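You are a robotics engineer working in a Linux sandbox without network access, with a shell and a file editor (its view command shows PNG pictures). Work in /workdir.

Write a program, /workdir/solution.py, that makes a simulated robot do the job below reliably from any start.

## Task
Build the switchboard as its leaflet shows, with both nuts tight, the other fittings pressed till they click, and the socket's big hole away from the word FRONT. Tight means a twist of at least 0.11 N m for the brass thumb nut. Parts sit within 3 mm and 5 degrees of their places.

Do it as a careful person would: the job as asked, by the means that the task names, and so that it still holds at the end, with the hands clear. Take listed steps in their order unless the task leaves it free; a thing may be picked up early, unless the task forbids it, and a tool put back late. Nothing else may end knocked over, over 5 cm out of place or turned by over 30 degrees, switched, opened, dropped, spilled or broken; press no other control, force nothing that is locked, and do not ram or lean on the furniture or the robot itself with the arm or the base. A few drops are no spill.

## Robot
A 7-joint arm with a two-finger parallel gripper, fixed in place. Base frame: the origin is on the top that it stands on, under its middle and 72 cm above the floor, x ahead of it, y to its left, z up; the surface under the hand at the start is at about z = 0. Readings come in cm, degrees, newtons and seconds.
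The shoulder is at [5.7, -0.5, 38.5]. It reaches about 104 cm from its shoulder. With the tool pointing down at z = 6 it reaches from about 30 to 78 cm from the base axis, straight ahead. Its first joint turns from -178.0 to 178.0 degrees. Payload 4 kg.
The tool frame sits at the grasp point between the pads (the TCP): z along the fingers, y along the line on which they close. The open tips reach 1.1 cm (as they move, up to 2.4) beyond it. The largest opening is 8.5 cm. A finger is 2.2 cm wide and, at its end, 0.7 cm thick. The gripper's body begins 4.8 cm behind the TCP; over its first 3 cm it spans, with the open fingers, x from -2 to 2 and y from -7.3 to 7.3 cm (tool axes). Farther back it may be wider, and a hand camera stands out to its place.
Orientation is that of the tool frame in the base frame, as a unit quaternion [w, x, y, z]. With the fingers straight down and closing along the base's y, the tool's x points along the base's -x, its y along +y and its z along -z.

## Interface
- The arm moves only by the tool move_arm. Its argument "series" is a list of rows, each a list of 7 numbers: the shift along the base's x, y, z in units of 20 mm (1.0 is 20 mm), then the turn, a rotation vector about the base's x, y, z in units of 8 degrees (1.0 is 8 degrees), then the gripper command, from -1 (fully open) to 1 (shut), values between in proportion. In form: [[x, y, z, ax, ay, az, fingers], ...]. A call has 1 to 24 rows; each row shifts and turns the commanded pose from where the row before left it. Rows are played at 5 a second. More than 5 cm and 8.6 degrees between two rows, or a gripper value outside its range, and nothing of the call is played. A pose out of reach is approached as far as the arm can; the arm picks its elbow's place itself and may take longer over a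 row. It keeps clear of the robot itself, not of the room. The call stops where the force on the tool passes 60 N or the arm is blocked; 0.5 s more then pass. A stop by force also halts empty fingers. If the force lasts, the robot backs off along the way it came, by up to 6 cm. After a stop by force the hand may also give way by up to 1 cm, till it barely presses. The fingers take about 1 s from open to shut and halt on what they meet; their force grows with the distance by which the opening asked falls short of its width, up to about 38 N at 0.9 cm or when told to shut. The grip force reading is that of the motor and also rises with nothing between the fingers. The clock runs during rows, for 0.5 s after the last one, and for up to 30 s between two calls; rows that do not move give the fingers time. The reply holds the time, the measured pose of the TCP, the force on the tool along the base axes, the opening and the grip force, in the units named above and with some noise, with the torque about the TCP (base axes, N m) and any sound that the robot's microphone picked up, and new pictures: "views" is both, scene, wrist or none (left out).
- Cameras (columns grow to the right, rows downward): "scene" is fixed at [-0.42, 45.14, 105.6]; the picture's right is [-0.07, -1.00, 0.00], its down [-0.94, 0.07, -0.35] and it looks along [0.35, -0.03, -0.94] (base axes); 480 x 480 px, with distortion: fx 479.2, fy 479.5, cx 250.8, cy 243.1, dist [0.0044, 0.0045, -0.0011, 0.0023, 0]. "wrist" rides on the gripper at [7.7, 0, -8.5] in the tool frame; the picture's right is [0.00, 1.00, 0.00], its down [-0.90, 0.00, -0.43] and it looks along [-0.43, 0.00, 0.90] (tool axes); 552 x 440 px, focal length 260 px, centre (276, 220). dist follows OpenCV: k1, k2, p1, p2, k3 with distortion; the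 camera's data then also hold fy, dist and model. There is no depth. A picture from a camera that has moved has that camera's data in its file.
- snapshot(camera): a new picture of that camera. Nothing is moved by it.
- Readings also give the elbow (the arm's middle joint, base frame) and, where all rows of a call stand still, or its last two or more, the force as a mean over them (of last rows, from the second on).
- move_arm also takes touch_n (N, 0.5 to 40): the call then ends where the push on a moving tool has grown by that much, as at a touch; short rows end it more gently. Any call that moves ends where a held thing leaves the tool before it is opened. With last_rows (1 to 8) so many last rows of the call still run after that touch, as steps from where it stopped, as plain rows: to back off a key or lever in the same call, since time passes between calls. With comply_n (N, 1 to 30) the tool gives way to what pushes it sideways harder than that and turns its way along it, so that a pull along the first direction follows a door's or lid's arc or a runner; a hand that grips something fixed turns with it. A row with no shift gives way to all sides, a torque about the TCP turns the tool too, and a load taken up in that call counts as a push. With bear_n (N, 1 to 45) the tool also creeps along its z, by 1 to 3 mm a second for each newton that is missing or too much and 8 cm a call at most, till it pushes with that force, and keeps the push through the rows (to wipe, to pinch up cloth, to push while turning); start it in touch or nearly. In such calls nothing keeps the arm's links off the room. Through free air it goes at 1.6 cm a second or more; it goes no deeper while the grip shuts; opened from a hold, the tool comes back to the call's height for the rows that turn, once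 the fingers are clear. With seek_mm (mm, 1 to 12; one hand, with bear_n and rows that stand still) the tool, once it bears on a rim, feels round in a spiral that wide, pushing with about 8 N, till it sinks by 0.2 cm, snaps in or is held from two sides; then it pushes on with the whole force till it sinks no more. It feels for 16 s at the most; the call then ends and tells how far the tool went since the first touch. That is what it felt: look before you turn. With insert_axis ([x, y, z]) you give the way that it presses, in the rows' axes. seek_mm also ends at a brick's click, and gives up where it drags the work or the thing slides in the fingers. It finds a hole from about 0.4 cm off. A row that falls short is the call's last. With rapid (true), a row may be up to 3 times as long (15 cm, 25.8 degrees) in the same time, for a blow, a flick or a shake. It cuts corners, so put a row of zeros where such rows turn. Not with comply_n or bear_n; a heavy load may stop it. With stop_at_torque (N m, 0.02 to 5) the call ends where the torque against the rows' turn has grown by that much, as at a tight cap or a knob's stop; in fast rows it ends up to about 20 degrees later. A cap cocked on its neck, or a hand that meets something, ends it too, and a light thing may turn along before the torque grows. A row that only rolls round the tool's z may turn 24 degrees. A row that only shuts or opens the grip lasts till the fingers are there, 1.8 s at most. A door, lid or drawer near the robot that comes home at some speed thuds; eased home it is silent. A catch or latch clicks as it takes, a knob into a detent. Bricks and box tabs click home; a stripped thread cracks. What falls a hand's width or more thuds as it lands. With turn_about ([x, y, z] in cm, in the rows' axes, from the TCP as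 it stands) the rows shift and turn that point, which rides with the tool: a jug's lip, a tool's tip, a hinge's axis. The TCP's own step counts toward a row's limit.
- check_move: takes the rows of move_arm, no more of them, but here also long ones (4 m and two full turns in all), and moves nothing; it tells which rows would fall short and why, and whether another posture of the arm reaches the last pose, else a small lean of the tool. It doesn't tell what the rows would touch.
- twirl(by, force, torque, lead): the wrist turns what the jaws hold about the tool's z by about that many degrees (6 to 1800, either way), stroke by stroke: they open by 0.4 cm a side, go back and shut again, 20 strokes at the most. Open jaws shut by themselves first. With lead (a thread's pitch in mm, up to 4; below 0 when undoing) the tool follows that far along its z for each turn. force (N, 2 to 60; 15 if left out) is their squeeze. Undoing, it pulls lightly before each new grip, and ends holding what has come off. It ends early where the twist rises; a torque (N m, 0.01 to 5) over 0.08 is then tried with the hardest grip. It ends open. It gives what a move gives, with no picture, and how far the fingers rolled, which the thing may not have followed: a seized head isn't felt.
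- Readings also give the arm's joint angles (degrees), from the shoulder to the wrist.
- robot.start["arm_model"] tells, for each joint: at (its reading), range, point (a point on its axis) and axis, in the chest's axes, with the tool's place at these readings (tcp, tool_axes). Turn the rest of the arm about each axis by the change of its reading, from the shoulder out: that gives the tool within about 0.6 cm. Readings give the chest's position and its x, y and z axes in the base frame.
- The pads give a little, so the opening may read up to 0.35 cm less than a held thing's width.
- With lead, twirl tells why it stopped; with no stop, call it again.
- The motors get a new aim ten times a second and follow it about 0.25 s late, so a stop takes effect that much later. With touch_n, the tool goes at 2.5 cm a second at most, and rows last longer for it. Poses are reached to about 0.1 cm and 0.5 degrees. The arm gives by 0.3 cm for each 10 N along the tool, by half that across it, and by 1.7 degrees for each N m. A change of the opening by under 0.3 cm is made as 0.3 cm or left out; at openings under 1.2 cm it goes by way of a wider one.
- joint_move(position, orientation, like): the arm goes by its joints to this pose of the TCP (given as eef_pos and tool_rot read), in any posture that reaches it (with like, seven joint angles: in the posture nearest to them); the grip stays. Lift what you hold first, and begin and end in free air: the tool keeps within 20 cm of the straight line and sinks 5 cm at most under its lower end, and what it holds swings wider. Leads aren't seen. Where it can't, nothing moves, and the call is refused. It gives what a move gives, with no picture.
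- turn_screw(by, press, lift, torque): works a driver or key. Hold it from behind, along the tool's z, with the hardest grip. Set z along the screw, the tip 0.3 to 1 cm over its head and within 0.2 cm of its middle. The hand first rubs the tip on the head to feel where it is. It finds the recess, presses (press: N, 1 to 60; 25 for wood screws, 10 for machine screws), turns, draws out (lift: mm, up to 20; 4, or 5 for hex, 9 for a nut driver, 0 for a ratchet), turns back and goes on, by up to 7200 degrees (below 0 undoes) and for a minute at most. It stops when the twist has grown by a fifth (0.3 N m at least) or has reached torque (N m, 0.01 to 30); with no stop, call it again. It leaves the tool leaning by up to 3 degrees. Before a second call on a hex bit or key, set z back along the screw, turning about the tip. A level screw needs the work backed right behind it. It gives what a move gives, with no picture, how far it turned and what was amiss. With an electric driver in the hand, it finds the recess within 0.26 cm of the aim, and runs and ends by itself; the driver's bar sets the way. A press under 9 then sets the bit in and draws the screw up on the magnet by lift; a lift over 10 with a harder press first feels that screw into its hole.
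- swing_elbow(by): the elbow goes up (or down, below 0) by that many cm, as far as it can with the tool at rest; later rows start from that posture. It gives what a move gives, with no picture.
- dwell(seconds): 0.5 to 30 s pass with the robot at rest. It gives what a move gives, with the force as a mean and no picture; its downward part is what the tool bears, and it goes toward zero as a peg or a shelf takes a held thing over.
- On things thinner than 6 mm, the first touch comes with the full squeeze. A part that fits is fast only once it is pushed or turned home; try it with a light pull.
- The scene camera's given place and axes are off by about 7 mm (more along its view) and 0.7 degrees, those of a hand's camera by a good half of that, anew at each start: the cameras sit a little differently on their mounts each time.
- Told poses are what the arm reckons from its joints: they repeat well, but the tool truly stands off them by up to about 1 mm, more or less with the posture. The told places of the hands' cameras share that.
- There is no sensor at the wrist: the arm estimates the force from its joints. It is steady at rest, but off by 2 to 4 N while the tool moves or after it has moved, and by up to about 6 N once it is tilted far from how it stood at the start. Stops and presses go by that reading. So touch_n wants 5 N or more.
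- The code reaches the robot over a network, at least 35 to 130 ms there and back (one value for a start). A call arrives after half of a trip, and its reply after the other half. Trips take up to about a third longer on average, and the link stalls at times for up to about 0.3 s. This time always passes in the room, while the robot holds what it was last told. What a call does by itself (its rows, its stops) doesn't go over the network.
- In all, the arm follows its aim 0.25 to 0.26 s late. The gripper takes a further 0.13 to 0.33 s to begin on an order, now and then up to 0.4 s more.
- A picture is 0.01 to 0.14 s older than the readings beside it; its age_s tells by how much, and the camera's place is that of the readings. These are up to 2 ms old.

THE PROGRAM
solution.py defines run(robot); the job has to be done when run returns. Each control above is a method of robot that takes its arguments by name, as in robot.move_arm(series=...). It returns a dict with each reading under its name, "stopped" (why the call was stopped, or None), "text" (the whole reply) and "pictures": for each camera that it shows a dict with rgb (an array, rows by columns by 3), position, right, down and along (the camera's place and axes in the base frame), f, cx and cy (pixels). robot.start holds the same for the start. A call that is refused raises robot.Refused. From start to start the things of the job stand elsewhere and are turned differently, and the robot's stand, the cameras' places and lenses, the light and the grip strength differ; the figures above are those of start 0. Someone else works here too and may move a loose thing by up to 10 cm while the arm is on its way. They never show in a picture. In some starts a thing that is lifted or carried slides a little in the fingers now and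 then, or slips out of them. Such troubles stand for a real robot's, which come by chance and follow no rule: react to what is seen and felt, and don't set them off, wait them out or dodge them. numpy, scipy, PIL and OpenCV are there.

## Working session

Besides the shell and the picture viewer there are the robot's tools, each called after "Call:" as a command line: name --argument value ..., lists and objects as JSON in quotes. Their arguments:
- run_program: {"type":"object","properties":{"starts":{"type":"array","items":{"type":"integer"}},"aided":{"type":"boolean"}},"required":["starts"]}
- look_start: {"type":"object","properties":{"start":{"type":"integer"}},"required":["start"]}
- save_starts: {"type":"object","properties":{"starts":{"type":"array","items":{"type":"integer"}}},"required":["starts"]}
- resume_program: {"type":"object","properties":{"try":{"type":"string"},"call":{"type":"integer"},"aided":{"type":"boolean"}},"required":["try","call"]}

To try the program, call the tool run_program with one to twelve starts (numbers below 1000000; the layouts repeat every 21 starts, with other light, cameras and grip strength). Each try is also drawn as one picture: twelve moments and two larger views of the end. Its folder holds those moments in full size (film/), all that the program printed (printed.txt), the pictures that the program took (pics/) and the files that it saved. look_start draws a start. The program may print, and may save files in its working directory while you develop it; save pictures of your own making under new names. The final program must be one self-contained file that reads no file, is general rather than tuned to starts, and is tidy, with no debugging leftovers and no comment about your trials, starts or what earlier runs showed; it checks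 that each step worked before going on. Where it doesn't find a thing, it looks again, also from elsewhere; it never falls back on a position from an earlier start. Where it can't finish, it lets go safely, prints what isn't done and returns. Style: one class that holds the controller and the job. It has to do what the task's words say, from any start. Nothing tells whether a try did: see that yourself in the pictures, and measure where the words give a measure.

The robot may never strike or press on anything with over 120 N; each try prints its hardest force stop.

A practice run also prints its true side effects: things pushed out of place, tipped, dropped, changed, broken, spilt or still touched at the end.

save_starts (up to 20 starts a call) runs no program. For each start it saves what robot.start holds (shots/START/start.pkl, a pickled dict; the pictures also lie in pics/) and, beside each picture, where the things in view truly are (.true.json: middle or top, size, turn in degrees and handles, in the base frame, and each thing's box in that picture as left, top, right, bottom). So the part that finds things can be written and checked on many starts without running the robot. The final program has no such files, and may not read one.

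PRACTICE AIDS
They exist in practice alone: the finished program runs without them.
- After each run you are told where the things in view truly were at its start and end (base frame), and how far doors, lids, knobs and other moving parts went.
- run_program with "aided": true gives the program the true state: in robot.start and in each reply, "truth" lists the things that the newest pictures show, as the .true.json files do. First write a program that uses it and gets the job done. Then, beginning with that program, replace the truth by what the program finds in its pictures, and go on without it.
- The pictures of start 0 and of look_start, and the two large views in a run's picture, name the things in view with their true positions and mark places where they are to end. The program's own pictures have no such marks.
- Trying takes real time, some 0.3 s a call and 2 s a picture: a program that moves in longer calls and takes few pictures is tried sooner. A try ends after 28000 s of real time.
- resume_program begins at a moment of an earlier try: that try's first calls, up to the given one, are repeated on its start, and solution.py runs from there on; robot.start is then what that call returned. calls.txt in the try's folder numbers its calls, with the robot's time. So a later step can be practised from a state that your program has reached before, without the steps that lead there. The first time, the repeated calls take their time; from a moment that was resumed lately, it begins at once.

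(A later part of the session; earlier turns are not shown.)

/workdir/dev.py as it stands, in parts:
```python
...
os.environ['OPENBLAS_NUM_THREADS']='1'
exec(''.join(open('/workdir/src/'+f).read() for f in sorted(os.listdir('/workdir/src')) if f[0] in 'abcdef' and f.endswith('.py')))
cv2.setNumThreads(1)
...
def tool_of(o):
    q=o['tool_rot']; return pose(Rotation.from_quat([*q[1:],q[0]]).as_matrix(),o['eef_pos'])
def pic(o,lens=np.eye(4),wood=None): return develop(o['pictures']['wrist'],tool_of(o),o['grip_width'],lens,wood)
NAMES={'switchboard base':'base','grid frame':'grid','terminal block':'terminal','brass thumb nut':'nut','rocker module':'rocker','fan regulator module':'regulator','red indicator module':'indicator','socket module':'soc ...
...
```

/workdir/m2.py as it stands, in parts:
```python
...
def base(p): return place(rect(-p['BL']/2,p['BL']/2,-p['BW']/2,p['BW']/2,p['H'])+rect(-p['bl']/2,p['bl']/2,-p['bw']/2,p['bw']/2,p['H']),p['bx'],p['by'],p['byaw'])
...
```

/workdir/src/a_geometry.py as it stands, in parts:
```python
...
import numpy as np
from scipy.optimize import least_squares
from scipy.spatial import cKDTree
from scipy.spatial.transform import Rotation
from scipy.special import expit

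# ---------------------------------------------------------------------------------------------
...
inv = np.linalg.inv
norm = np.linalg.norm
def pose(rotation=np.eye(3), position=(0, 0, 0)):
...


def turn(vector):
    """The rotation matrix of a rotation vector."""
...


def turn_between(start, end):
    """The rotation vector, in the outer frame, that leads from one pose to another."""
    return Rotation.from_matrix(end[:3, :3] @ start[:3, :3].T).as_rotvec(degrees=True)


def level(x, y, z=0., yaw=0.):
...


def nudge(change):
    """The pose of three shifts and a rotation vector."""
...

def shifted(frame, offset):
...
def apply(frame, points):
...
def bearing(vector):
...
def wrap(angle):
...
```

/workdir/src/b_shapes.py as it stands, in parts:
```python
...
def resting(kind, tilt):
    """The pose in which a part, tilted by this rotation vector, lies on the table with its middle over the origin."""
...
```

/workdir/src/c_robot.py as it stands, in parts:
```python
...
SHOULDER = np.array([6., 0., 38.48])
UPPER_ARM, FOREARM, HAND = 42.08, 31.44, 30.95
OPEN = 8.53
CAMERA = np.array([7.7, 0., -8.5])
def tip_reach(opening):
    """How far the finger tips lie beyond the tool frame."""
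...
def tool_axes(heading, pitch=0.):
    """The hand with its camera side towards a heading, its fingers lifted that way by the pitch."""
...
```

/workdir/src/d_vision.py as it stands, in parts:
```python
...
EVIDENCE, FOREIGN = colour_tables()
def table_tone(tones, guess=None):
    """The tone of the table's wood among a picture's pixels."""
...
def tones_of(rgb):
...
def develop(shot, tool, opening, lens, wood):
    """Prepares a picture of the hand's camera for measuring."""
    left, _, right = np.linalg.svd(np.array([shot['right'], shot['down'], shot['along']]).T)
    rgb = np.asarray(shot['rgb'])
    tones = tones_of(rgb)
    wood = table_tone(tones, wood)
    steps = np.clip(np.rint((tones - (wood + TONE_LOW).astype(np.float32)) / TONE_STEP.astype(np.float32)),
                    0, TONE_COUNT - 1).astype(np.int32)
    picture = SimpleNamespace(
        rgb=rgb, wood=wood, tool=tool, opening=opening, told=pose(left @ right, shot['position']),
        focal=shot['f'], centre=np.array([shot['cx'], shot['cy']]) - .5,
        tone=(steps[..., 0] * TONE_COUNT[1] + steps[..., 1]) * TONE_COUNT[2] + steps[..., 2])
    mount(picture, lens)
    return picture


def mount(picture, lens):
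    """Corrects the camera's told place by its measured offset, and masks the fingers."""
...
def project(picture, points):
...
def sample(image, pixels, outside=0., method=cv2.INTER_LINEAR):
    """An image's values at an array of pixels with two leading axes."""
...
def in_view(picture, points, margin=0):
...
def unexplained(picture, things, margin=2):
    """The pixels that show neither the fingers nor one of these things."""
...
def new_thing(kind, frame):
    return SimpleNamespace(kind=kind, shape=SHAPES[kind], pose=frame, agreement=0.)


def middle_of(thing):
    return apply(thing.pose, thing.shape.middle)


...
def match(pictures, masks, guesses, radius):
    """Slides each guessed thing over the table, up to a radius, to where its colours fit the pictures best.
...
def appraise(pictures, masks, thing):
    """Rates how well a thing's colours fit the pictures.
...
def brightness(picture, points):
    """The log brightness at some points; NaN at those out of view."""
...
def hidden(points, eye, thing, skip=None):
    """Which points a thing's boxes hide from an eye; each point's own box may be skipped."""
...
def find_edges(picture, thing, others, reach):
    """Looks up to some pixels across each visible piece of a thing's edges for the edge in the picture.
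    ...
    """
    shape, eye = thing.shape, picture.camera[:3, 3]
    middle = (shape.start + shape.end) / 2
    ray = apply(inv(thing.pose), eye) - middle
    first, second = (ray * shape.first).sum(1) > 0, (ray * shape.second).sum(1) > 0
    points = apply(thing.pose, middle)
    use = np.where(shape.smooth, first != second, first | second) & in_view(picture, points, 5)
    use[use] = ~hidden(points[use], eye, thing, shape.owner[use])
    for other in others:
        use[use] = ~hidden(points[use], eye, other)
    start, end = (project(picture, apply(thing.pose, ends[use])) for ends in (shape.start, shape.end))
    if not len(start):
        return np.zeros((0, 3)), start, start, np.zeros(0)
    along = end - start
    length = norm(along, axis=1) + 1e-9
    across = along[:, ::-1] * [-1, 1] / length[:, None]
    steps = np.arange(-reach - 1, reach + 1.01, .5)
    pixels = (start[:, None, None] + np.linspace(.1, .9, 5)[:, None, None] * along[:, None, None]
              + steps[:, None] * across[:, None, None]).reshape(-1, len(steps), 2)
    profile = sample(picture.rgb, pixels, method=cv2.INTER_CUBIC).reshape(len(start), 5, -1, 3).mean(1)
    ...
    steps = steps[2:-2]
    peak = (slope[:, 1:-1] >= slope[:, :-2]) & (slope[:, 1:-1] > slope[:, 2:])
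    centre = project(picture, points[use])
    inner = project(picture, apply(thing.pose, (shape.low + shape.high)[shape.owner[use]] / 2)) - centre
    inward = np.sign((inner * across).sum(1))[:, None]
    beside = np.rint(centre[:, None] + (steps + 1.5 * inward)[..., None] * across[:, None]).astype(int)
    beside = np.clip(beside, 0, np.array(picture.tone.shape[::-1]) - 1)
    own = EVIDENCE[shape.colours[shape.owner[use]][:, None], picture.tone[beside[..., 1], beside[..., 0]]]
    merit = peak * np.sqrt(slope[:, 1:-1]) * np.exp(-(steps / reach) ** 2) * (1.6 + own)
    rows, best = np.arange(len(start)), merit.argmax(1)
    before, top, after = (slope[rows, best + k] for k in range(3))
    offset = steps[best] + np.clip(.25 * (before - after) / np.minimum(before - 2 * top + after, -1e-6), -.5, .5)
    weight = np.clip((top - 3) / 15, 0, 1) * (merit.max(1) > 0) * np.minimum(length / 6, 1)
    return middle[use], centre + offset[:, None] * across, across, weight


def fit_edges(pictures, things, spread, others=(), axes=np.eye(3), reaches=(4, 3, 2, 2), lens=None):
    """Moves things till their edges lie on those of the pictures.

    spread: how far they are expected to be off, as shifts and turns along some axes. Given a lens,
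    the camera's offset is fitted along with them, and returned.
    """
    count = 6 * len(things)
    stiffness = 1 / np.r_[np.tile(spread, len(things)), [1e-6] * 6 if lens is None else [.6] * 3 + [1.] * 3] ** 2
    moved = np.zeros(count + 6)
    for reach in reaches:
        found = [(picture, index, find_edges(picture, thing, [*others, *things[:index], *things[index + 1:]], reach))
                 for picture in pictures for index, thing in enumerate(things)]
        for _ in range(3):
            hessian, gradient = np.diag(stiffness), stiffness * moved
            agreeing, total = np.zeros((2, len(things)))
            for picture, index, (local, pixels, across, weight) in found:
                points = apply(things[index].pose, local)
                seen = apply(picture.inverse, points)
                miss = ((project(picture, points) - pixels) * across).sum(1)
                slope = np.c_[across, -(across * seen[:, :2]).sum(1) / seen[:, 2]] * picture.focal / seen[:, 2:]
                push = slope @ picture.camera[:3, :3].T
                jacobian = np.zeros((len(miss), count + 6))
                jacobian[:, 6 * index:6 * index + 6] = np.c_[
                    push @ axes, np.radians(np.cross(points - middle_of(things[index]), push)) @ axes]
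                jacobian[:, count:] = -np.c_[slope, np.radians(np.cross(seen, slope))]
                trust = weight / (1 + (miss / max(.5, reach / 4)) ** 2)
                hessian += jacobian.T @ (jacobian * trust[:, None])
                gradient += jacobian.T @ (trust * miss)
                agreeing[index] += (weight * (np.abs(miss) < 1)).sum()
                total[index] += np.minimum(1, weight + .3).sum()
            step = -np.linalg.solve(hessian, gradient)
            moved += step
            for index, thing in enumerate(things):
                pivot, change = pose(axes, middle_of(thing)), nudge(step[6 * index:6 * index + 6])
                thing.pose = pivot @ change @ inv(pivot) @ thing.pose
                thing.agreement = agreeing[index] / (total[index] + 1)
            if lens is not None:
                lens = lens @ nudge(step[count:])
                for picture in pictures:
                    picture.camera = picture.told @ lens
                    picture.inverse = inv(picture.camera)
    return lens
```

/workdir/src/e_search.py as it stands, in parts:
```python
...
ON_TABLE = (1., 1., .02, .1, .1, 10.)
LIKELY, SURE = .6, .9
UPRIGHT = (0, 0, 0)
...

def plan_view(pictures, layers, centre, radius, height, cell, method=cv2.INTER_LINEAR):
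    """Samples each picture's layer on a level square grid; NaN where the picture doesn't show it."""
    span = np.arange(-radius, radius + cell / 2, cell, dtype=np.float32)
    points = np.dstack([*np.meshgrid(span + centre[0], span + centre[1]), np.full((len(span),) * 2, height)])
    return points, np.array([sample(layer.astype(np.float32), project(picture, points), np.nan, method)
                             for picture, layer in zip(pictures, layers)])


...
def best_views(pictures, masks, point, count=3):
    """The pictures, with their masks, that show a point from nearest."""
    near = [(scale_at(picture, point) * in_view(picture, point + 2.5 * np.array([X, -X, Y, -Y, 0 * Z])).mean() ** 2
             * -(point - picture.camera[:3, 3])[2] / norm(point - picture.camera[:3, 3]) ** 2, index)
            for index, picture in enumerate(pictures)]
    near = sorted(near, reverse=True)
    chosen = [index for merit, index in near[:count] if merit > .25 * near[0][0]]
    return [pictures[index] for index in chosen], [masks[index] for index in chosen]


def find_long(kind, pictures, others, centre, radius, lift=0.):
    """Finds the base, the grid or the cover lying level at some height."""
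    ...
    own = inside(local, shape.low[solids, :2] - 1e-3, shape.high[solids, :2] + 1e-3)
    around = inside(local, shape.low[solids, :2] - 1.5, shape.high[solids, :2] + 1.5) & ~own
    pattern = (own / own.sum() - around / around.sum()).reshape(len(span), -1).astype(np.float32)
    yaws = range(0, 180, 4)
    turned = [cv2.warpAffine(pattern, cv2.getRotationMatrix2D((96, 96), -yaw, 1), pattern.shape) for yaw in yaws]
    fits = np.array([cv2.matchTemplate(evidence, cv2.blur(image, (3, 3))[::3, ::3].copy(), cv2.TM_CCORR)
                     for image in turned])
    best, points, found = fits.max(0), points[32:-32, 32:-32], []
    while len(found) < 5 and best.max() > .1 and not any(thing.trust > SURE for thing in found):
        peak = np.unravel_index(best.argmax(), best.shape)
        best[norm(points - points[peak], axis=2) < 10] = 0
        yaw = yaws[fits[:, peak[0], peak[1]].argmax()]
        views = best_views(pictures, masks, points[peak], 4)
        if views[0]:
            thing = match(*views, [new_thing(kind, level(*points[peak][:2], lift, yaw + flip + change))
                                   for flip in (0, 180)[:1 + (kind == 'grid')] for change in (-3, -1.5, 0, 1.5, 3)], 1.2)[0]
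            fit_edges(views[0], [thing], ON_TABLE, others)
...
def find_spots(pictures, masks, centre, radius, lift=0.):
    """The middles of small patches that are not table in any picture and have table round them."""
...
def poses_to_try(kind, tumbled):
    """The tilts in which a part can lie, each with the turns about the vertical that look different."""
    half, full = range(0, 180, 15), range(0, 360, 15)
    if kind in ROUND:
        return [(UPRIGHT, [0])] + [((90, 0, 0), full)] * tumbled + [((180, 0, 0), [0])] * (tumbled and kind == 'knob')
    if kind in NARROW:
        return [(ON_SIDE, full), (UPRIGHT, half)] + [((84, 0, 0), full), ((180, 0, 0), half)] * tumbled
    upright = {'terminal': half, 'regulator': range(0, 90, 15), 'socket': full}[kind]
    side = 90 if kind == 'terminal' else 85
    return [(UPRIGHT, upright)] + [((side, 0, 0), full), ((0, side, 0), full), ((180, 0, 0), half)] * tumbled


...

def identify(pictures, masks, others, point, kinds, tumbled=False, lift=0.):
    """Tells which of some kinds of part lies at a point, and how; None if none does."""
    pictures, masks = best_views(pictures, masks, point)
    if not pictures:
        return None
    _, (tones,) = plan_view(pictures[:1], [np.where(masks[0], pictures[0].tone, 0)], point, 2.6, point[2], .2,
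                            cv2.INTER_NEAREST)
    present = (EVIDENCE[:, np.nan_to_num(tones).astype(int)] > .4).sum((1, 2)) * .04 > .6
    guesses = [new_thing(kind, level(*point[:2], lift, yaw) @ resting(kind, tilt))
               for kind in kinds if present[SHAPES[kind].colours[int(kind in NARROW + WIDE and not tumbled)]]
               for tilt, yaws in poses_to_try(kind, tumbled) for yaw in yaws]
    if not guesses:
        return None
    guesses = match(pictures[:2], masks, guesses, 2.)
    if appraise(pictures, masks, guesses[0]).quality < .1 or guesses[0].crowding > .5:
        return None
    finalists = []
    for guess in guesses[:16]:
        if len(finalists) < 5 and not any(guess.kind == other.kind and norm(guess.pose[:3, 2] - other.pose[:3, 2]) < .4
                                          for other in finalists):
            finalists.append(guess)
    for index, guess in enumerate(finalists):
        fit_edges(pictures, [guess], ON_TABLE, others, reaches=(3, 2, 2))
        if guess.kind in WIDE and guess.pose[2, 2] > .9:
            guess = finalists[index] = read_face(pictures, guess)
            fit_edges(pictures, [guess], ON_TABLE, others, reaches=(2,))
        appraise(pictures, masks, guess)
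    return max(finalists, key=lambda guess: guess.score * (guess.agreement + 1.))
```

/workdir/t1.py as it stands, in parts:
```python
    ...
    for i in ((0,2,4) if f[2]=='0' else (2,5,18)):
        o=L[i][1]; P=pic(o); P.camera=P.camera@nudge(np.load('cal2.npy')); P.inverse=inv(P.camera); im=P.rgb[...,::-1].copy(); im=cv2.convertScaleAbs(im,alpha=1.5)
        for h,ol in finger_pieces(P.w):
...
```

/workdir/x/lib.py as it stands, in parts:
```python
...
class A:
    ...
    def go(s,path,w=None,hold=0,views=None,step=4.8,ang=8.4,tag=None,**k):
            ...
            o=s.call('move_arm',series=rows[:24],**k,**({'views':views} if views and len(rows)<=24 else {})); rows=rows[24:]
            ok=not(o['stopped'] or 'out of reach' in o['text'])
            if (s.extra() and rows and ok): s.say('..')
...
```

```bash
cd /workdir && sed -i 's/best.max() > .1 and/best.max() > 0 and/' src/e_search.py && python3 t2.py 23 42 | cut -c1-150; python3 - <<'E'
from dev import *
lens=nudge(np.load('cal2.npy')); B=level(29.54,35.43,0,-88.39); ims=[]
for r in ('005','006','010'):
    L=pickle.load(open(f'runs/{r}_start0/log.pkl','rb'))
    for o in L:
        if isinstance(o,tuple): o=o[1]
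        if 'wrist' not in o.get('pictures',{}) or 'tool_rot' not in o: continue
        P=pic(o,lens); e=apply(inv(B),P.camera[:3,3])
        xs,ys=np.meshgrid(np.linspace(-5,5,300),np.linspace(-2.4,-4.6,66)); pts=apply(B,np.dstack([xs,ys,0*xs+1.2]))
        if e[1]<-3 and in_view(P,pts).mean()>.6 and len(ims)<12:
            im=sample(P.rgb,project(P,pts)); cv2.putText(im,str(e.round(0)),(0,10),0,.35,(255,0,0)); ims.append(im)
while len(ims)%3: ims.append(ims[0]*0)
cv2.imwrite('v/a.png',np.vstack([np.hstack(ims[i:i+3]) for i in range(0,len(ims),3)])[...,::-1])
E
ls runs/018_start0 runs/018_start0/pics | head -30; head -5 runs/018_start0/calls.txt
```

```text
== 23 time 14.2 34 14 lens [-0.04  0.03 -1.28] [ 0.17 -0.35 -0.12]
   low grid [15.94 30.73  0.38] y-101.7 up[-0. -0.  1.] sc31.53 qu0.59 si0.71 cr0.33 ag0.69 tr0.72 <- grid 0.20 -0
== 42 time 16.1 41 14 lens [-0.18 -0.08  0.43] [ 0.06  0.   -0.16]
   low rocker [52.54 77.21  1.13] y122.2 up[-1.    0.    0.05] sc9.53 qu0.42 si1.00 cr0.28 ag0.58 tr0.73 <- rocker 0.18 -0
runs/018_start0:
calls.txt
film
film.png
log.pkl
pics
printed.txt
solution.py

runs/018_start0/pics:
000_scene.json
000_scene.png
000_wrist.json
000_wrist.png
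003_wrist.json
003_wrist.png
006_wrist.json
006_wrist.png
007_wrist.json
007_wrist.png
008_wrist.json
008_wrist.png
015_wrist.json
015_wrist.png
016_wrist.json
016_wrist.png
019_wrist.json
019_wrist.png
021_wrist.json
021_wrist.png
1 6.2 s move_arm
2 8.2 s move_arm
3 11.3 s move_arm
4 13.3 s move_arm
5 15.3 s move_arm
```

View /workdir/v/a.png

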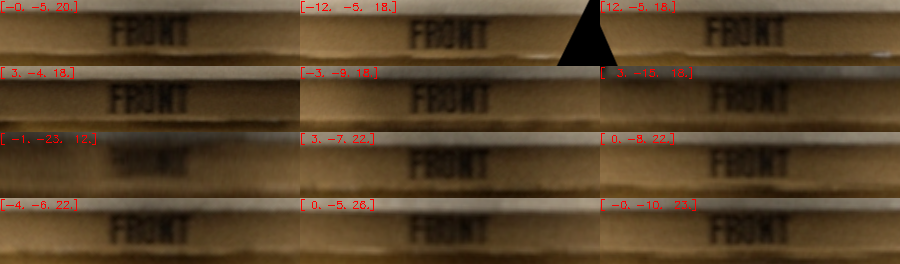

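```bash
cd /workdir && cat >> src/c_robot.py <<'E'


def hand_balls(opening):
    """Balls (x, y, z, radius in the tool frame) that cover the hand; the first twelve are the fingers' ends."""
    y, z = opening / 2, tip_reach(opening)
    finger = [(.6, y + .35, z - .5, .5), (.4, y + .65, z - 1.6, .75), (.4, y + .65, z - 2.9, .75),
              (.4, y + 1.7, z - 5.4, 1.4), (.4, 5.3, -7.3, 1.6)]
    return np.array([(i * x, j * y, z, radius) for x, y, z, radius in finger for i in (-1, 1) for j in (-1, 1)]
                    + [(0, 0, -z, 3.8) for z in (9, 12, 15)] + [(0, 0, -z, 4.7) for z in (19, 23, 27, HAND)]
                    + [(8.3, 0, -9.7, 2.5)] + [(5.5, y, -15.5, 2.5) for y in (-3, 0, 3)])


def carried(tools, points):
    """Where points of the tool frame are for each of several poses."""
    return points @ tools[:, :3, :3].transpose(0, 2, 1) + tools[:, None, :3, 3]


def table_room(tools, opening):
    """How high the hand, but for the fingers' ends, stays over the table."""
    balls = hand_balls(opening)[12:]
    return (carried(tools, balls[:, :3])[..., 2] - balls[:, 3]).min(1)


def polar(tools):
    """Poses as the wrist's azimuth and radius, the tool's height, its lean (two angles) and its twist."""
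    wrist = tools[:, :3, 3] - HAND * tools[:, :3, 2] - SHOULDER
    azimuth = bearing(wrist.T)
    local = turns(np.outer(-azimuth, Z)) @ tools[:, :3, :3] @ tool_axes(0)
    twist = np.degrees(np.arctan2(local[:, 1, 0] - local[:, 0, 1], local[:, 0, 0] + local[:, 1, 1]))
    lean = Rotation.from_matrix(local @ turns(np.outer(-twist, Z))).as_rotvec(degrees=True)
    return np.c_[azimuth, norm(wrist[:, :2], axis=1), tools[:, 2, 3], lean[:, :2], twist]


def from_polar(rows):
    around = turns(np.outer(rows[:, 0], Z))
    tools = np.tile(np.eye(4), (len(rows), 1, 1))
    tools[:, :3, :3] = around @ turns(rows[:, 3:6] * [1, 1, 0]) @ turns(np.outer(rows[:, 5], Z)) @ tool_axes(0)
    tools[:, :3, 3] = SHOULDER + around[:, :, 0] * rows[:, 1:2] + HAND * tools[:, :3, 2]
    tools[:, 2, 3] = rows[:, 2]
    return tools


def forearm(tools):
    """The places of the wrist and of the raised elbow."""
    wrist = tools[:, :3, 3] - HAND * tools[:, :3, 2]
    distance = norm(wrist - SHOULDER, axis=1, keepdims=True)
    line = (wrist - SHOULDER) / distance
    up = Z - line * line[:, 2:]
    along = np.clip((UPPER_ARM ** 2 - FOREARM ** 2 + distance ** 2) / 2 / distance, 0, UPPER_ARM)
    return wrist, SHOULDER + along * line + np.sqrt(UPPER_ARM ** 2 - along ** 2) * up / norm(up, axis=1, keepdims=True)


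def strain(tools):
    """How awkward poses are for the arm: 0 is easy, 50 and more is out of reach."""
    wrist, elbow = forearm(tools)
    distance = norm(wrist - SHOULDER, axis=1)
    bend = np.degrees(np.arccos(np.clip(((wrist - elbow) * tools[:, :3, 2]).sum(1) / FOREARM, -1, 1)))
    azimuth, radius, *_, twist = polar(tools).T
    slack = np.array([distance - 24.7, 72.6 - distance, radius - 17, (108 - bend) / 8, (101 - np.abs(azimuth)) / 2,
                      (160 - np.abs(twist)) / 15])
    return (np.maximum(3 - slack, 0) + 50 * (slack < 0)).sum(0) + np.abs(twist) / 60


def difference(start, end):
    """The distance and the angle between two poses."""
    return norm(end[:3, 3] - start[:3, 3]), norm(turn_between(start, end))


def within(start, end, distance, angle):
    return bool((np.array(difference(start, end)) <= (distance, angle)).all())


def trace(corners):
    """Poses, a row apart, along straight lines between corners in polar terms."""
    rows = [corners[:1]]
    for start, end in zip(corners, corners[1:]):
        azimuth, radius, height, *lean, twist = end - start
        sweep = np.radians(azimuth) * (max(start[1], end[1]) + norm(start[3:5]) / 2)
        count = max((norm([sweep, radius, 1.5 * height]) + norm(lean) * .3) / 4.4, norm([*lean, azimuth + twist]) / 8)
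        rows.append(np.linspace(start, end, int(np.ceil(count)) + 1)[1:])
    return from_polar(np.vstack(rows))
E
python3 - <<'E'
s=open('/workdir/src/a_geometry.py').read()
s=s.replace("from scipy.optimize import least_squares\nfrom scipy.spatial import cKDTree\n","").replace("from scipy.special import expit\n","")
s=s.replace('''def turn_between(''','''def turns(vectors):
    return Rotation.from_rotvec(vectors, degrees=True).as_matrix()


def turn_between(''')
open('/workdir/src/a_geometry.py','w').write(s)

s=open('/workdir/src/d_vision.py').read()
s=s.replace("pose=frame, agreement=0.)","pose=frame, agreement=0., trust=0., riders=[])")
s=s.replace('''def middle_of(thing):''','''def move_thing(thing, motion):
    for member in [thing, *thing.riders]:
        member.pose = motion @ member.pose


def middle_of(thing):''')
a=s.index('def fit_edges(')
s=s[:a]+'''def fit_edges(pictures, things, spread, others=(), axes=np.eye(3), reaches=(4, 3, 2, 2), lens=None):
    """Moves things, each with its riders, till their edges lie on those of the pictures.

    spread: how far they are expected to be off, as shifts and turns along some axes. Given a lens,
    the camera's offset is fitted along with them, and returned.
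    """
    count = 6 * len(things)
    stiffness = 1 / np.r_[np.tile(spread, len(things)), [1e-6] * 6 if lens is None else [.7] * 3 + [1.] * 3] ** 2
    moved = np.zeros(count + 6)
    members = [(index, member) for index, thing in enumerate(things) for member in [thing, *thing.riders]]
    scenery = [*others, *[member for _, member in members]]
    for reach in reaches:
        found = [(picture, index, member, find_edges(picture, member, scenery, reach))
                 for picture in pictures for index, member in members]
        for _ in range(3):
            hessian, gradient = np.diag(stiffness), stiffness * moved
            agreeing, total = np.zeros((2, len(things)))
            for picture, index, member, (local, pixels, across, weight) in found:
                points = apply(member.pose, local)
                seen = apply(picture.inverse, points)
                miss = ((project(picture, points) - pixels) * across).sum(1)
                slope = np.c_[across, -(across * seen[:, :2]).sum(1) / seen[:, 2]] * picture.focal / seen[:, 2:]
                push = slope @ picture.camera[:3, :3].T
                jacobian = np.zeros((len(miss), count + 6))
                jacobian[:, 6 * index:6 * index + 6] = np.c_[
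                    push @ axes, np.radians(np.cross(points - middle_of(things[index]), push)) @ axes]
                jacobian[:, count:] = -np.c_[slope, np.radians(np.cross(seen, slope))]
                belief = weight / (1 + (miss / max(.5, reach / 4)) ** 2)
                hessian += jacobian.T @ (jacobian * belief[:, None])
                gradient += jacobian.T @ (belief * miss)
                agreeing[index] += (weight * (np.abs(miss) < 1)).sum()
                total[index] += np.minimum(1, weight + .3).sum()
            step = -np.linalg.solve(hessian, gradient)
            moved += step
            for index, thing in enumerate(things):
                pivot = pose(axes, middle_of(thing))
                move_thing(thing, pivot @ nudge(step[6 * index:6 * index + 6]) @ inv(pivot))
                thing.agreement = agreeing[index] / (total[index] + 1)
            if lens is not None:
                lens = lens @ nudge(step[count:])
                for picture in pictures:
                    picture.camera = picture.told @ lens
                    picture.inverse = inv(picture.camera)
    return lens
'''
s=s.replace('''    for other in others:
        use[use] = ~hidden(points[use], eye, other)
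''','''    for other in others:
        if other is not thing and use.any():
            use[use] = ~hidden(points[use], eye, other)
''')
open('/workdir/src/d_vision.py','w').write(s)

s=open('/workdir/src/e_search.py').read()
s=s.replace('''def identify(''','''def lettering(pictures, base, side):
    """How much darker the base's board is where the word FRONT would be on this side; NaN if out of sight."""
    strip = np.array([(x, side * y, 1.2) for x in np.linspace(-1.2, 1.2, 13) for y in (3.2, 3.45, 3.7)])
    darkness = []
    for picture in pictures:
        word, left, right = (brightness(picture, apply(base.pose, strip + X * x)).mean() for x in (0, -3, 3))
        if not hidden(apply(base.pose, strip + Z * .05), picture.camera[:3, 3], base).any():
            darkness.append(np.fmin(left, right) - word)
    return np.fmax.reduce(darkness + [np.nan])


def identify(''')
open('/workdir/src/e_search.py','w').write(s)
E
cat > src/f_plan.py <<'E'

# ---------------------------------------------------------------------------------------------
# The room for the hand. For each of some heights, a map tells over which cells of the table a
# camera has looked through to bare wood; above such a ray nothing stands.

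CELL, MAP_CENTRE, MAP_RADIUS = .5, np.array([30., 5.]), 100
HEIGHTS = np.array([0, 1, 2, 3, 4.5, 6, 8, 10, 12, 15, 18, 22, 27, 70])


def blank_map():
    """What is taken for granted: near the robot, nothing is higher than a leaflet."""
    cells = np.dstack(np.meshgrid(*[np.arange(-MAP_RADIUS, MAP_RADIUS + CELL / 2, CELL)] * 2)) + MAP_CENTRE
    free = np.zeros((len(HEIGHTS) - 1, *cells.shape[:2]), np.uint8)
    free[-1] = norm(cells - SHOULDER[:2], axis=2) < 60
    return free


def cell_of(points):
    return (points[..., :2] - MAP_CENTRE + MAP_RADIUS) / CELL


def carve(free, picture, things):
    """Adds to the map what a picture shows; known things count as table, as they are avoided by their shapes."""
    bare = (cv2.blur(FOREIGN[picture.tone], (3, 3)) < .5) | ~unexplained(picture, things, 3)
    _, (view,) = plan_view([picture], [bare & picture.clear], MAP_CENTRE, MAP_RADIUS, 0, CELL)
    view = cv2.medianBlur((view > .5).astype(np.uint8), 3)
    _, labels, stats, _ = cv2.connectedComponentsWithStats(cv2.erode(view, np.ones((5, 5), np.uint8)))
    large = (stats[:, cv2.CC_STAT_AREA] > 120 / CELL ** 2)[labels] & (labels > 0)
    view &= cv2.dilate(large.astype(np.uint8), np.ones((9, 9), np.uint8))
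    eye = picture.camera[:3, 3]
    for index in np.flatnonzero(HEIGHTS[:-1] < eye[2] - 5):
        scale = 1 - HEIGHTS[index] / eye[2]
        free[index:] |= cv2.warpAffine(view, np.c_[np.eye(2) * scale, cell_of(eye) * (1 - scale)], view.shape)


def distances_of(free):
    """For each cell and height, the distance to the nearest cell that may rise above that height."""
    return np.dstack([cv2.distanceTransform(layer, cv2.DIST_L2, 5) * CELL - CELL / 2 for layer in free])


def room_at(points, distances, things):
    """The distance from each point to the nearest obstacle of the map or known thing."""
    cells = np.clip(np.rint(cell_of(points)).astype(int), 0, len(distances) - 1)
    above = np.maximum(points[..., 2:] - HEIGHTS[1:], 0).astype(np.float32)
    beside = distances[cells[..., 1], cells[..., 0]]
    room = np.sqrt((beside * beside + above * above).min(-1))
    for thing in things:
        shape = thing.shape
        near = norm(points - middle_of(thing), axis=-1) < norm(shape.size) / 2 + 8
        local = apply(inv(thing.pose), points[near])
        boxes = zip(shape.low, shape.high) if thing.kind == 'base' else [(shape.low.min(0), shape.high.max(0))]
        for low, high in boxes:
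            room[near] = np.minimum(room[near], norm(local - np.clip(local, low, high), axis=1))
    return room


def part_balls(part, hold):
    """Small balls, in the tool frame, on the outline of a part that is held."""
    shape = part.shape
    spans = [np.linspace(-size / 2, size / 2, 2 + int(size / 4)) for size in shape.size]
    points = apply(hold, np.array(list(product(*spans))) + shape.middle)
    return np.c_[points, np.full(len(points), .2)]


def clearance(tools, opening, distances, things, load=np.zeros((0, 4))):
    """For each pose, the least distance of the hand, its load and the forearm from anything but the table."""
    balls = np.vstack([hand_balls(opening), load])
    wrist, elbow = forearm(tools)
    points = np.hstack([carried(tools, balls[:, :3]), *[(wrist + (elbow - wrist) * k)[:, None] for k in (.2, .4, .6)]])
    return (room_at(points, distances, things) - np.r_[balls[:, 3], 4.7, 4.7, 4.7]).min(1)


def squeeze_cost(room, comfort=1.5):
    """The cost of coming this near to something; 50 and more means touching it."""
    return 6 * np.maximum(comfort - room, 0) + np.maximum(-room, 0) * 60 + 50 * (room < 0)


# ---------------------------------------------------------------------------------------------
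# The leaflet, and the ways to take each part

LEAFLET = [('terminal', 0), ('grid', 0), ('nut', -STUD_X), ('nut', STUD_X),
           ('rocker', -4 * SLOT), ('rocker', -3 * SLOT), ('rocker', -2 * SLOT), ('regulator', -.5 * SLOT),
           ('indicator', SLOT), ('socket', 2.5 * SLOT), ('charger', 4 * SLOT), ('cover', 0), ('knob', -.5 * SLOT)]


def handling(seat, mouth, hover, floor, spins, grips, lean=16, presser=0.):
    """How a part is fitted.

    seat, mouth, hover: the heights of its underside when home, when it meets the rim of its place and
    when it is lined up; floor: how far over its underside the finger tips have to stay; spins: the turns
    that leave it the same; grips: (closing axis, point between the pads, width), the first being the one
    it is fitted with; lean: how far the hand may then lean; presser: the opening that presses it home.
    """
    return SimpleNamespace(**locals())


def module_handling(slots, spins, presser=0.):
    grips = [(Y, (.25, 0, 3.), 4.5), (X, (0, 0, 3.), slots * (SLOT - .05))] + [(Z, (0, 0, 1.85), 3.7)] * (presser == 0)
    return handling(GRID_TOP - BODY, GRID_TOP, 9.5, 2.45, spins, grips, presser=presser)


ONE_WAY, TWO_WAYS, ANY_WAY = (0,), (0, 180), tuple(range(0, 360, 30))
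HANDLING = {
    'terminal': handling(FLOOR, FLOOR + .7, 8.2, .7, TWO_WAYS,
                         [(X, (0, 0, 1.25), 5.4), (Y, (0, 0, 1.), 2.2), (Z, (0, 0, .75), 1.5)], lean=8),
    'grid': handling(RIM, STUD_TOP, 8.6, .08, ONE_WAY, [(X, (SLOT, 0, .68), SLOT + .24), (Y, (0, 0, .68), 5.5)]),
    'nut': handling(STUD_TOP - .55, STUD_TOP, 8.5, .12, ANY_WAY, [(Y, (0, 0, .75), 2.08)]),
    **{kind: module_handling(1, TWO_WAYS) for kind in NARROW},
    'regulator': module_handling(2, TWO_WAYS, presser=2.),
    'socket': module_handling(2, ONE_WAY),
    'cover': handling(GRID_TOP, FACE_TOP, 9.8, .2, TWO_WAYS,
                      [(Y, (0, 0, 1.), 5.8), (Y, (0, 2.62, 1.), .56)], lean=8, presser=4.75),
    'knob': handling(FACE_TOP, 8.9, 10., .4, ANY_WAY, [(Y, (0, 0, 1.15), 2.8)]),
}
PITCHES = (0, 8, -8, 16, -16, 24, -24, 33, -33, 42, -42, 50, -50, 58, -58, 66, -66)
STAND_OFF = 7.


def family_of(kind):
    """The kinds that look like this one unless their faces show."""
    return next((family for family in (('rocker', 'indicator'), WIDE) if kind in family), (kind,))


def rests_of(kind):
    """The tilts in which a part may be set down, with the quarter turns that they lack to upright."""
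    side = 87 if kind in NARROW + WIDE else 90
    lying = [((side, 0, 0), 1), ((-side, 0, 0), 1), ((0, side, 0), 1), ((0, -side, 0), 1), ((180, 0, 0), 2)]
    return [(UPRIGHT, 0)] + lying * (kind not in LONG)


def opening_for(width, skew=0):
    return min(OPEN, width + 1.6 + abs(skew) / 15)


def grasp_pose(point, closing, width, pitch, floor):
    """The tool's pose with a point between its pads and no corner of the finger tips under a floor."""
    down = closing * closing[2] - Z
    along = turn(closing * pitch) @ down / norm(down)
    across = np.cross(closing, along)
    rise, sine, cosine = max(point[2] - floor, .05), abs(across[2]), abs(along[2])
    inset = min(1.1, .5 * rise / (sine + 1e-9))
    depth = min(.8, (rise - inset * sine) / cosine)
    tips = point + along * depth + across * np.sign(across[2]) * (1.1 - inset)
    return pose(np.c_[across, closing, along], tips - along * tip_reach(width))


def grasps_of(part):
    """The ways to take a part as it lies.

    hold is its pose in the tool frame once gripped; final tells whether it can be fitted so.
    """
    way, grasps = HANDLING[part.kind], []
    skews = (0,) if part.kind in ROUND + LONG else (0, 12, -12)
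    for spin, (index, (axis, anchor, width)), sign in product(way.spins, enumerate(way.grips), (1, -1)):
        frame = part.pose @ level(0, 0, 0, spin)
        point, closing = apply(frame, anchor), frame[:3, :3] @ axis * sign
        if abs(closing[2]) > .45 or (part.kind in ROUND and sign < 0):
            continue
        lowest = max(apply(frame, part.shape.corners)[:, 2].min(), 0)
        for pitch in PITCHES:
            final = index == 0 and frame[2, 2] > .9 and abs(pitch) <= way.lean
            if final:
                tool = frame @ grasp_pose(np.array(anchor), axis * sign, width, pitch, way.floor)
            else:
                tool = grasp_pose(point, closing, width, pitch, lowest + .12)
            hold = inv(tool) @ frame
            for skew in skews[:1 if final else 3]:
                skewed = level(*point, skew) @ level(*-point) @ tool if skew else tool
                grasps.append(SimpleNamespace(tool=skewed, hold=hold, width=width, final=final, pitch=pitch, skew=skew,
                                              opening=opening_for(width, skew)))
    return grasps


def backed_off(tool, distance=STAND_OFF):
    return shifted(tool, -distance * tool[:3, 2])


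def rest_costs(kind, holds, opening):
    """For each hold and each tilt of rests_of, the cost of setting a part down so."""
    costs = []
    for tilt, quarters in rests_of(kind):
        tools = resting(kind, tilt) @ inv(holds)
        lean = np.degrees(np.arccos(np.clip(-tools[:, 2, 2], -1, 1)))
        possible = (np.abs(tools[:, 2, 1]) < .2) & (lean < 73) & (table_room(tools, opening) > .6)
        costs.append(np.where(possible, 100 * (1 + quarters) + lean / 6, np.inf))
    return np.array(costs).T
E
cat > src/g_job.py <<'E'

# ---------------------------------------------------------------------------------------------
# The controller and the job

ASSEMBLY_SPREAD = (.3, .3, .06, .05, .05, .6)
HOLD_SPREAD = (.15, .06, .2, .4, 3., .6)


class SwitchboardBuilder:
    """Surveys the table, then fetches, lines up and fits the parts in the leaflet's order.

    A step that goes wrong raises a RuntimeError; the hand is then freed and the step begun again.
    """

    def __init__(self, robot):
        self.robot = robot
        self.reply = robot.start
        self.aim = self.tool = self.measured_pose()
        self.opening = OPEN
        self.lens, self.wood = np.eye(4), None
        self.free = blank_map()
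        self.distances = distances_of(self.free)
        self.base = self.grid = self.held = self.grasp = self.last_seen = None
        self.loose, self.hints, self.blocks = [], [], []
        self.steps = list(LEAFLET)
        self.module_widths = []
        self.clicked = False

    # ----- Talking to the robot

    def measured_pose(self):
        w, x, y, z = self.reply['tool_rot']
        return pose(Rotation.from_quat([x, y, z, w]).as_matrix(), self.reply['eef_pos'])

    def call(self, control, **arguments):
        """Runs a control, and notes where the tool is, what was heard and whether the part is still held."""
        self.reply = getattr(self.robot, control)(**arguments)
        self.tool = self.measured_pose()
        text = self.reply['text']
        self.clicked |= any(line.startswith('heard') and ('snap' in line or 'click' in line) for line in text.split('\n'))
        if self.reply['stopped'] or 'out of reach' in text or control != 'move_arm' or 'bear_n' in arguments:
            self.aim = self.tool
        if self.held:
            self.held.pose = self.tool @ self.grasp.hold
            if self.reply['grip_width'] < .5 * self.grasp.width or 'left the tool' in (self.reply['stopped'] or ''):
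                self.last_seen, self.held = self.held, None
                raise RuntimeError(f'the {self.last_seen.kind} slipped out of the fingers')
        return not self.reply['stopped'] and 'out of reach' not in text

    def rows_to(self, path, step=4.9, angle=8.5):
        rows, start = [], self.aim
        fingers = float(np.clip(1 - 2 * self.opening / OPEN, -1, 1))
        for end, length in zip(path, np.broadcast_to(step, len(path))):
            shift, rotation = end[:3, 3] - start[:3, 3], turn_between(start, end)
            count = int(np.ceil(max(norm(shift) / length, norm(rotation) / angle, 1e-6)))
            rows += [[*(shift / count / 2).tolist(), *(rotation / count / 8).tolist(), fingers]] * count
            start = end
        return rows

    def move(self, path, step=4.9, rest=0, look=False, **guards):
        """Moves the tool along some poses and rests for some rows; tells whether it got to the end."""
        rows = self.rows_to([*path, *[path[-1]] * (3 if look else rest)], step if np.isscalar(step) else
                            [*step, *[1] * (3 if look else rest)])
        self.aim = path[-1]
        for first in range(0, len(rows), 24):
            views = {'views': 'wrist'} if look and first + 24 >= len(rows) else {}
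            if not self.call('move_arm', series=rows[first:first + 24], **views, **guards):
                return False
        return True

    def set_fingers(self, opening):
        self.opening = opening
        self.move([self.aim], rest=2)

    def settle(self, goal):
        """Brings the tool's measured pose, not just its aim, to a goal."""
        self.move([goal], step=1.2, rest=2)
        if not within(self.tool, shifted(goal, Z * (self.tool - goal)[2, 3]), .03, .2):
            self.move([goal @ inv(self.tool) @ self.aim], step=1.2, rest=2)

    def picture(self):
        """The picture of the last call, or else a new one."""
        if 'wrist' not in self.reply.get('pictures', {}):
            self.move([self.aim], look=True)
        return develop(self.reply['pictures']['wrist'], self.tool, self.reply['grip_width'], self.lens, self.wood)

    def in_reach(self, path):
        picked = np.unique(np.linspace(0, len(path) - 1, 22).round().astype(int))
        rows = self.rows_to([path[index] for index in picked], 99, 179)
        return 'every row is in reach' in self.robot.check_move(series=rows)['text']

    # ----- Getting about

    def assembly(self):
        return [member for root in (self.base, self.grid) if root for member in [root, *root.riders]]

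    def scenery(self, but=None):
        return [thing for thing in self.assembly() + self.loose if thing is not but]

    def room(self, tools, opening, but=None, load=np.zeros((0, 4))):
        return clearance(tools, opening, self.distances, self.scenery(but) + self.blocks, load)

    def routes(self, goal):
        """Ways to a pose with the room along them, cheapest first: up, perhaps in towards the robot, over and down."""
        ends = polar(np.array([self.aim, goal]))
        load = part_balls(self.held, self.grasp.hold) if self.held else np.zeros((0, 4))
        opening = self.grasp.width if self.held else max(self.opening, self.reply['grip_width'])
        pulls = [(0, 0), (0, -10), (0, -22), (9, -14), (-9, -14), (0, 8)]
        options = []
        for rise, *pair in product((0, 3, 6, 10, 16, 24), pulls, pulls):
            tops = ends.copy()
            tops[:, 2] = min(ends[:, 2].max() + rise, max(ends[:, 2].max(), 36))
            vias = tops + np.c_[pair, np.zeros((2, 4))]
            corners = np.array([ends[0], tops[0], *vias, tops[1], ends[1]])
            options.append((norm(np.diff(corners[:, :3], axis=0), axis=1).sum() / 4, corners))
        routes = []
        for length, corners in sorted(options, key=lambda option: option[0])[:120]:
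            if routes and length > routes[0][0]:
                break
            path = trace(corners)
            room = np.minimum(self.room(path, opening, load=load), table_room(path, opening) + 1)
            away = norm(path[:, None, :3, 3] - path[[0, -1], :3, 3], axis=2)
            lack = np.minimum((room[[0, -1]] + .25 * away).min(1), 2.5) - room
            cost = length + 10 * (np.maximum(lack, 0) ** 2).sum() + 100 * (strain(path[1:]) >= 50).sum()
            routes = sorted(routes + [(cost, path, room)], key=lambda route: route[0])
        return [route[1:] for route in routes]

    def travel(self, goal, then=(), look=False):
        """Goes round the obstacles to a pose, from which some further poses have to be in reach."""
        for attempt in range(2):
            for path, room in self.routes(goal)[:3]:
                if self.in_reach([*path, *then]):
                    if not self.move(path, np.where(room < 1.5, 2.5, 4.9), look=look):
                        raise RuntimeError('the arm was stopped on its way')
                    return
            if attempt == 0:
                self.unwind(goal)
        raise RuntimeError('a pose is out of reach')

    def unwind(self, goal):
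        """Goes up, and there puts the arm into its plain posture."""
        start, end = polar(np.array([self.aim, goal]))
        high = from_polar(np.array([[np.clip(start[0], -85, 85), 45, 36, 0, 0, 0]]))[0]
        self.move(self.routes(high)[0][0])
        x, y, z, w = Rotation.from_matrix(high[:3, :3]).as_quat()
        self.call('joint_move', position=high[:3, 3].tolist(), orientation=[w, x, y, z],
                  like=[float(np.clip(start[0], -85, 85)), 15, 0, 95, 0, 70, 0])

    def look_from(self, eye, point, heading=None):
        """Takes a picture of a point from as near to an eye's place, and to a heading, as there is room."""
        tools, costs = [], []
        inward = (SHOULDER - point) * [1, 1, 0] / norm((SHOULDER - point)[:2])
        for turned, pitch, rise, pull in product(range(0, 360, 30), (0, 20, 40, 60), (0, 7, 15), (0, 8, 18, 30, -10)):
            axes = tool_axes(turned, pitch)
            place = eye + Z * rise + inward * pull
            ray = (point - place) @ axes
            if ray[2] > 0 and -.55 < ray[0] / ray[2] < .1 and abs(ray[1]) < .6 * ray[2]:
                tools.append(pose(axes, place - axes @ CAMERA))
                costs.append(rise + abs(pull) + (0 if heading is None else abs(wrap(turned - heading)) / 8))
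        tools = np.array(tools)
        costs += (strain(tools) + squeeze_cost(np.minimum(self.room(tools, OPEN), tools[:, 2, 3] - 9), 3)
                  + norm(polar(tools)[:, 3:] - polar(self.aim[None])[:, 3:], axis=1) / 40)
        self.opening = OPEN
        self.travel(tools[costs.argmin()], look=True)
        return self.picture()

    # ----- Finding the parts

    def survey(self):
        """Looks over the table from an outer and an inner arc, measures the base and lists the parts."""
        scene = self.robot.start['pictures']['scene']
        middle = bearing(scene['position'] - scene['along'] * scene['position'][2] / scene['along'][2] - SHOULDER)
        azimuths = np.linspace(max(middle - 62, -92), min(middle + 54, 92), 4)
        if polar(self.aim[None])[0, 0] > azimuths.mean():
            azimuths = azimuths[::-1]
        self.move([shifted(self.aim, Z * max(0, 33 - self.aim[2, 3]))])
        pictures = []
        for radius, height, pitch, arc in ((47, 44, 33, azimuths), (36, 41, 5, azimuths[::-1])):
            for azimuth in arc:
                axes = tool_axes(azimuth, pitch)
                eye = SHOULDER * [1, 1, 0] + turn(Z * azimuth) @ [radius, 0, height]
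                self.move(trace(polar(np.array([self.aim, pose(axes, eye - axes @ CAMERA)]))), look=True)
                pictures.append(self.picture())
        self.wood = table_tone(np.vstack([tones_of(picture.rgb)[::2, ::2] for picture in pictures]))
        pictures = [develop(picture.shot, picture.tool, picture.opening, self.lens, self.wood) for picture in pictures]
        long_parts = []
        for kind in LONG:
            long_parts += filter(None, [find_long(kind, pictures, long_parts, SHOULDER + 20 * X, 62)])
        long_parts = [part for part in long_parts if part.trust > LIKELY / 2]
        if not long_parts or long_parts[0].kind != 'base':
            raise RuntimeError('the base is not in sight')
        self.base, *self.loose = long_parts
        self.calibrate(pictures, (5, 4, 3, 2))
        self.update_map(pictures)
        pictures += self.study_base()
        self.calibrate(pictures, (4, 3, 2, 2))
        self.take_stock(pictures[:8], SHOULDER, 95)

    def calibrate(self, pictures, reaches):
        """Finds how the camera sits on the hand, from the edges of the long parts."""
        self.lens = fit_edges(pictures, self.scenery(), ON_TABLE, reaches=reaches, lens=self.lens)
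        for picture in pictures:
            mount(picture, self.lens)

    def update_map(self, pictures):
        for picture in pictures:
            carve(self.free, picture, self.scenery())
        self.distances = distances_of(self.free)

    def study_base(self):
        """Looks at the base from both sides, and turns its frame so that FRONT is at the front."""
        pictures = []
        for attempt in range(3):
            frame = self.base.pose
            ends = sorted((1, -1), key=lambda end: -self.aim[:3, 0] @ frame[:3, 0] * end)
            for end, side in zip(ends, (1, -1) if attempt % 2 else (-1, 1)):
                eye = apply(frame, [5 * end, (7 + 2 * attempt) * side, 23])
                pictures.append(self.look_from(eye, middle_of(self.base), bearing(frame[:3, 0] * end)))
            self.follow_assembly(pictures[-2:])
            front, back = (lettering(pictures, self.base, side) for side in (-1, 1))
            if np.fmax(front, back) > .15:
                if np.nan_to_num(back) > np.nan_to_num(front):
                    self.base.pose = self.base.pose @ level(0, 0, 0, 180)
                return pictures
        raise RuntimeError('the word FRONT is not in sight')

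    def missing(self, kind):
        """How many parts of a kind's family are still needed but not found."""
        family = family_of(kind)
        return sum(step[0] in family for step in self.steps) - sum(part.kind in family for part in self.loose)

    def take_stock(self, pictures, centre, radius, tumbled=False):
        """Adds the missing parts that some pictures show near a place; doubtful ones are kept as hints."""
        found = [find_long(kind, pictures, self.scenery(), centre, min(radius, 60))
                 for kind in LONG[1:] if self.missing(kind) > 0]
        kinds = [kind for kind in HANDLING if kind not in LONG and self.missing(kind) > 0]
        if kinds:
            masks = [unexplained(picture, self.scenery()) for picture in pictures]
            found += [identify(pictures, masks, self.scenery(), spot, kinds, tumbled)
                      for spot in find_spots(pictures, masks, centre, radius)]
        for part in sorted(filter(None, found), key=lambda part: -part.trust):
            if all(norm(middle_of(part) - middle_of(other)) > 2 for other in self.loose):
                if part.trust > LIKELY and self.missing(part.kind) > 0:
                    self.loose.append(part)
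                elif part.trust > 0:
                    self.hints.append(part)
        self.update_map(pictures)

    def candidates(self, kind):
        """The loose parts that may be of a kind, likeliest and nearest first."""
        parts = [part for part in self.loose if part.kind == kind or (part.kind in family_of(kind) and part.pose[2, 2] < .9)]
        return sorted(parts, key=lambda part: (part.kind != kind, part.pose[2, 2] < .9,
                                               norm(middle_of(part) - self.aim[:3, 3])))

    def search(self, kind):
        """Looks for a part where it was last seen, then at doubtful spots, then all over the table."""
        self.loose = [part for part in self.loose if part.kind not in family_of(kind) or self.missing(kind) > 0]
        hints = [hint for hint in self.hints if hint.kind in family_of(kind)][:3]
        self.hints = [hint for hint in self.hints if hint.kind not in family_of(kind)]
        places = [middle_of(part) * [1, 1, 0] for part in filter(None, [self.last_seen, *hints])]
        middle = bearing(middle_of(self.base) - SHOULDER)
        sweep = [SHOULDER * [1, 1, 0] + turn(Z * azimuth) @ X * radius for radius, spacing in ((27, 40), (50, 26), (75, 20))
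                 for azimuth in np.arange(middle - 80, middle + 81, spacing) if abs(azimuth) < 102]
        places += sorted([place for place in sweep if room_at(place + 12 * Z, self.distances, []) > 0],
                         key=lambda place: norm(place - (places or [self.aim[:3, 3]])[0]))
        self.last_seen = None
        for place in places:
            across = turn(Z * bearing(place - SHOULDER)) @ Y
            pictures = [self.look_from(place + 28 * Z + side * across, place) for side in (-7, 7)]
            self.follow_assembly(pictures)
            self.take_stock(pictures, place, 24, tumbled=True)
            if self.candidates(kind):
                return
        raise RuntimeError(f'the {kind} is not in sight')

    def recognise(self, part):
        """Measures a part from close by; if it isn't there any more, looks round it and returns None."""
        pictures, others = [self.picture()], self.scenery(but=part)
        masks = [unexplained(pictures[0], others)]
        self.loose.remove(part)
        seen = new_thing(part.kind, part.pose)
        fit_edges(pictures, [seen], ON_TABLE, others, reaches=(7, 4, 3, 2))
        appraise(pictures, masks, seen)
        if part.kind in LONG:
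            seen.trust = seen.agreement + min(seen.quality, .6) - seen.crowding
        else:
            rival = identify(pictures, masks, others, middle_of(part), family_of(part.kind), tumbled=seen.trust < LIKELY)
            if rival and (seen.trust < LIKELY or merit(rival) > merit(seen) * 1.03 or rival.kind != seen.kind):
                seen = rival
        if seen.trust > LIKELY - .2 * (part.kind == 'nut'):
            self.loose.append(seen)
            return seen
        self.last_seen = part
        self.take_stock(pictures, middle_of(part), 14)
        return None

    def follow_assembly(self, pictures):
        """Measures the base and the grid anew, as they slide a little under the work; tells whether they are there."""
        roots = [root for root in (self.base, self.grid) if root]
        before = self.base.pose
        fit_edges(pictures, roots, ASSEMBLY_SPREAD, [self.held] if self.held else [], reaches=(5, 3, 2))
        if max(root.agreement for root in roots) > .35:
            return True
        for root in roots:
            move_thing(root, before @ inv(self.base.pose) if root is self.base else np.eye(4))
        return False

    # ----- Taking and setting down

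    def seats(self, kind, x, hold):
        """The tool's poses that put a part, held so, home."""
        carrier = self.base if kind in ('terminal', 'grid', 'nut') else self.grid
        home = carrier.pose @ level(x, 0, HANDLING[kind].seat - carrier.pose[2, 3])
        return np.array([home @ level(0, 0, 0, spin) for spin in (ANY_WAY if kind in ROUND else ONE_WAY)]) @ inv(hold)

    def seat_costs(self, kind, seats, opening):
        way = HANDLING[kind]
        high = seats + pose(np.zeros((3, 3)), Z * (way.hover - way.seat + 2)) - np.diag([0, 0, 0, 1])
        return (np.maximum(strain(seats), strain(high))
                + squeeze_cost(clearance(seats, opening, self.distances, []), 2))

    def plan_grasp(self, part, x, but=None):
        """The best way to take a part: so that it can be fitted, else so that it can be set down better."""
        grasps = grasps_of(part)
        tools = np.array([grasp.tool for grasp in grasps])
        holds = np.array([grasp.hold for grasp in grasps])
        starts = np.array([backed_off(tool) for tool in tools])
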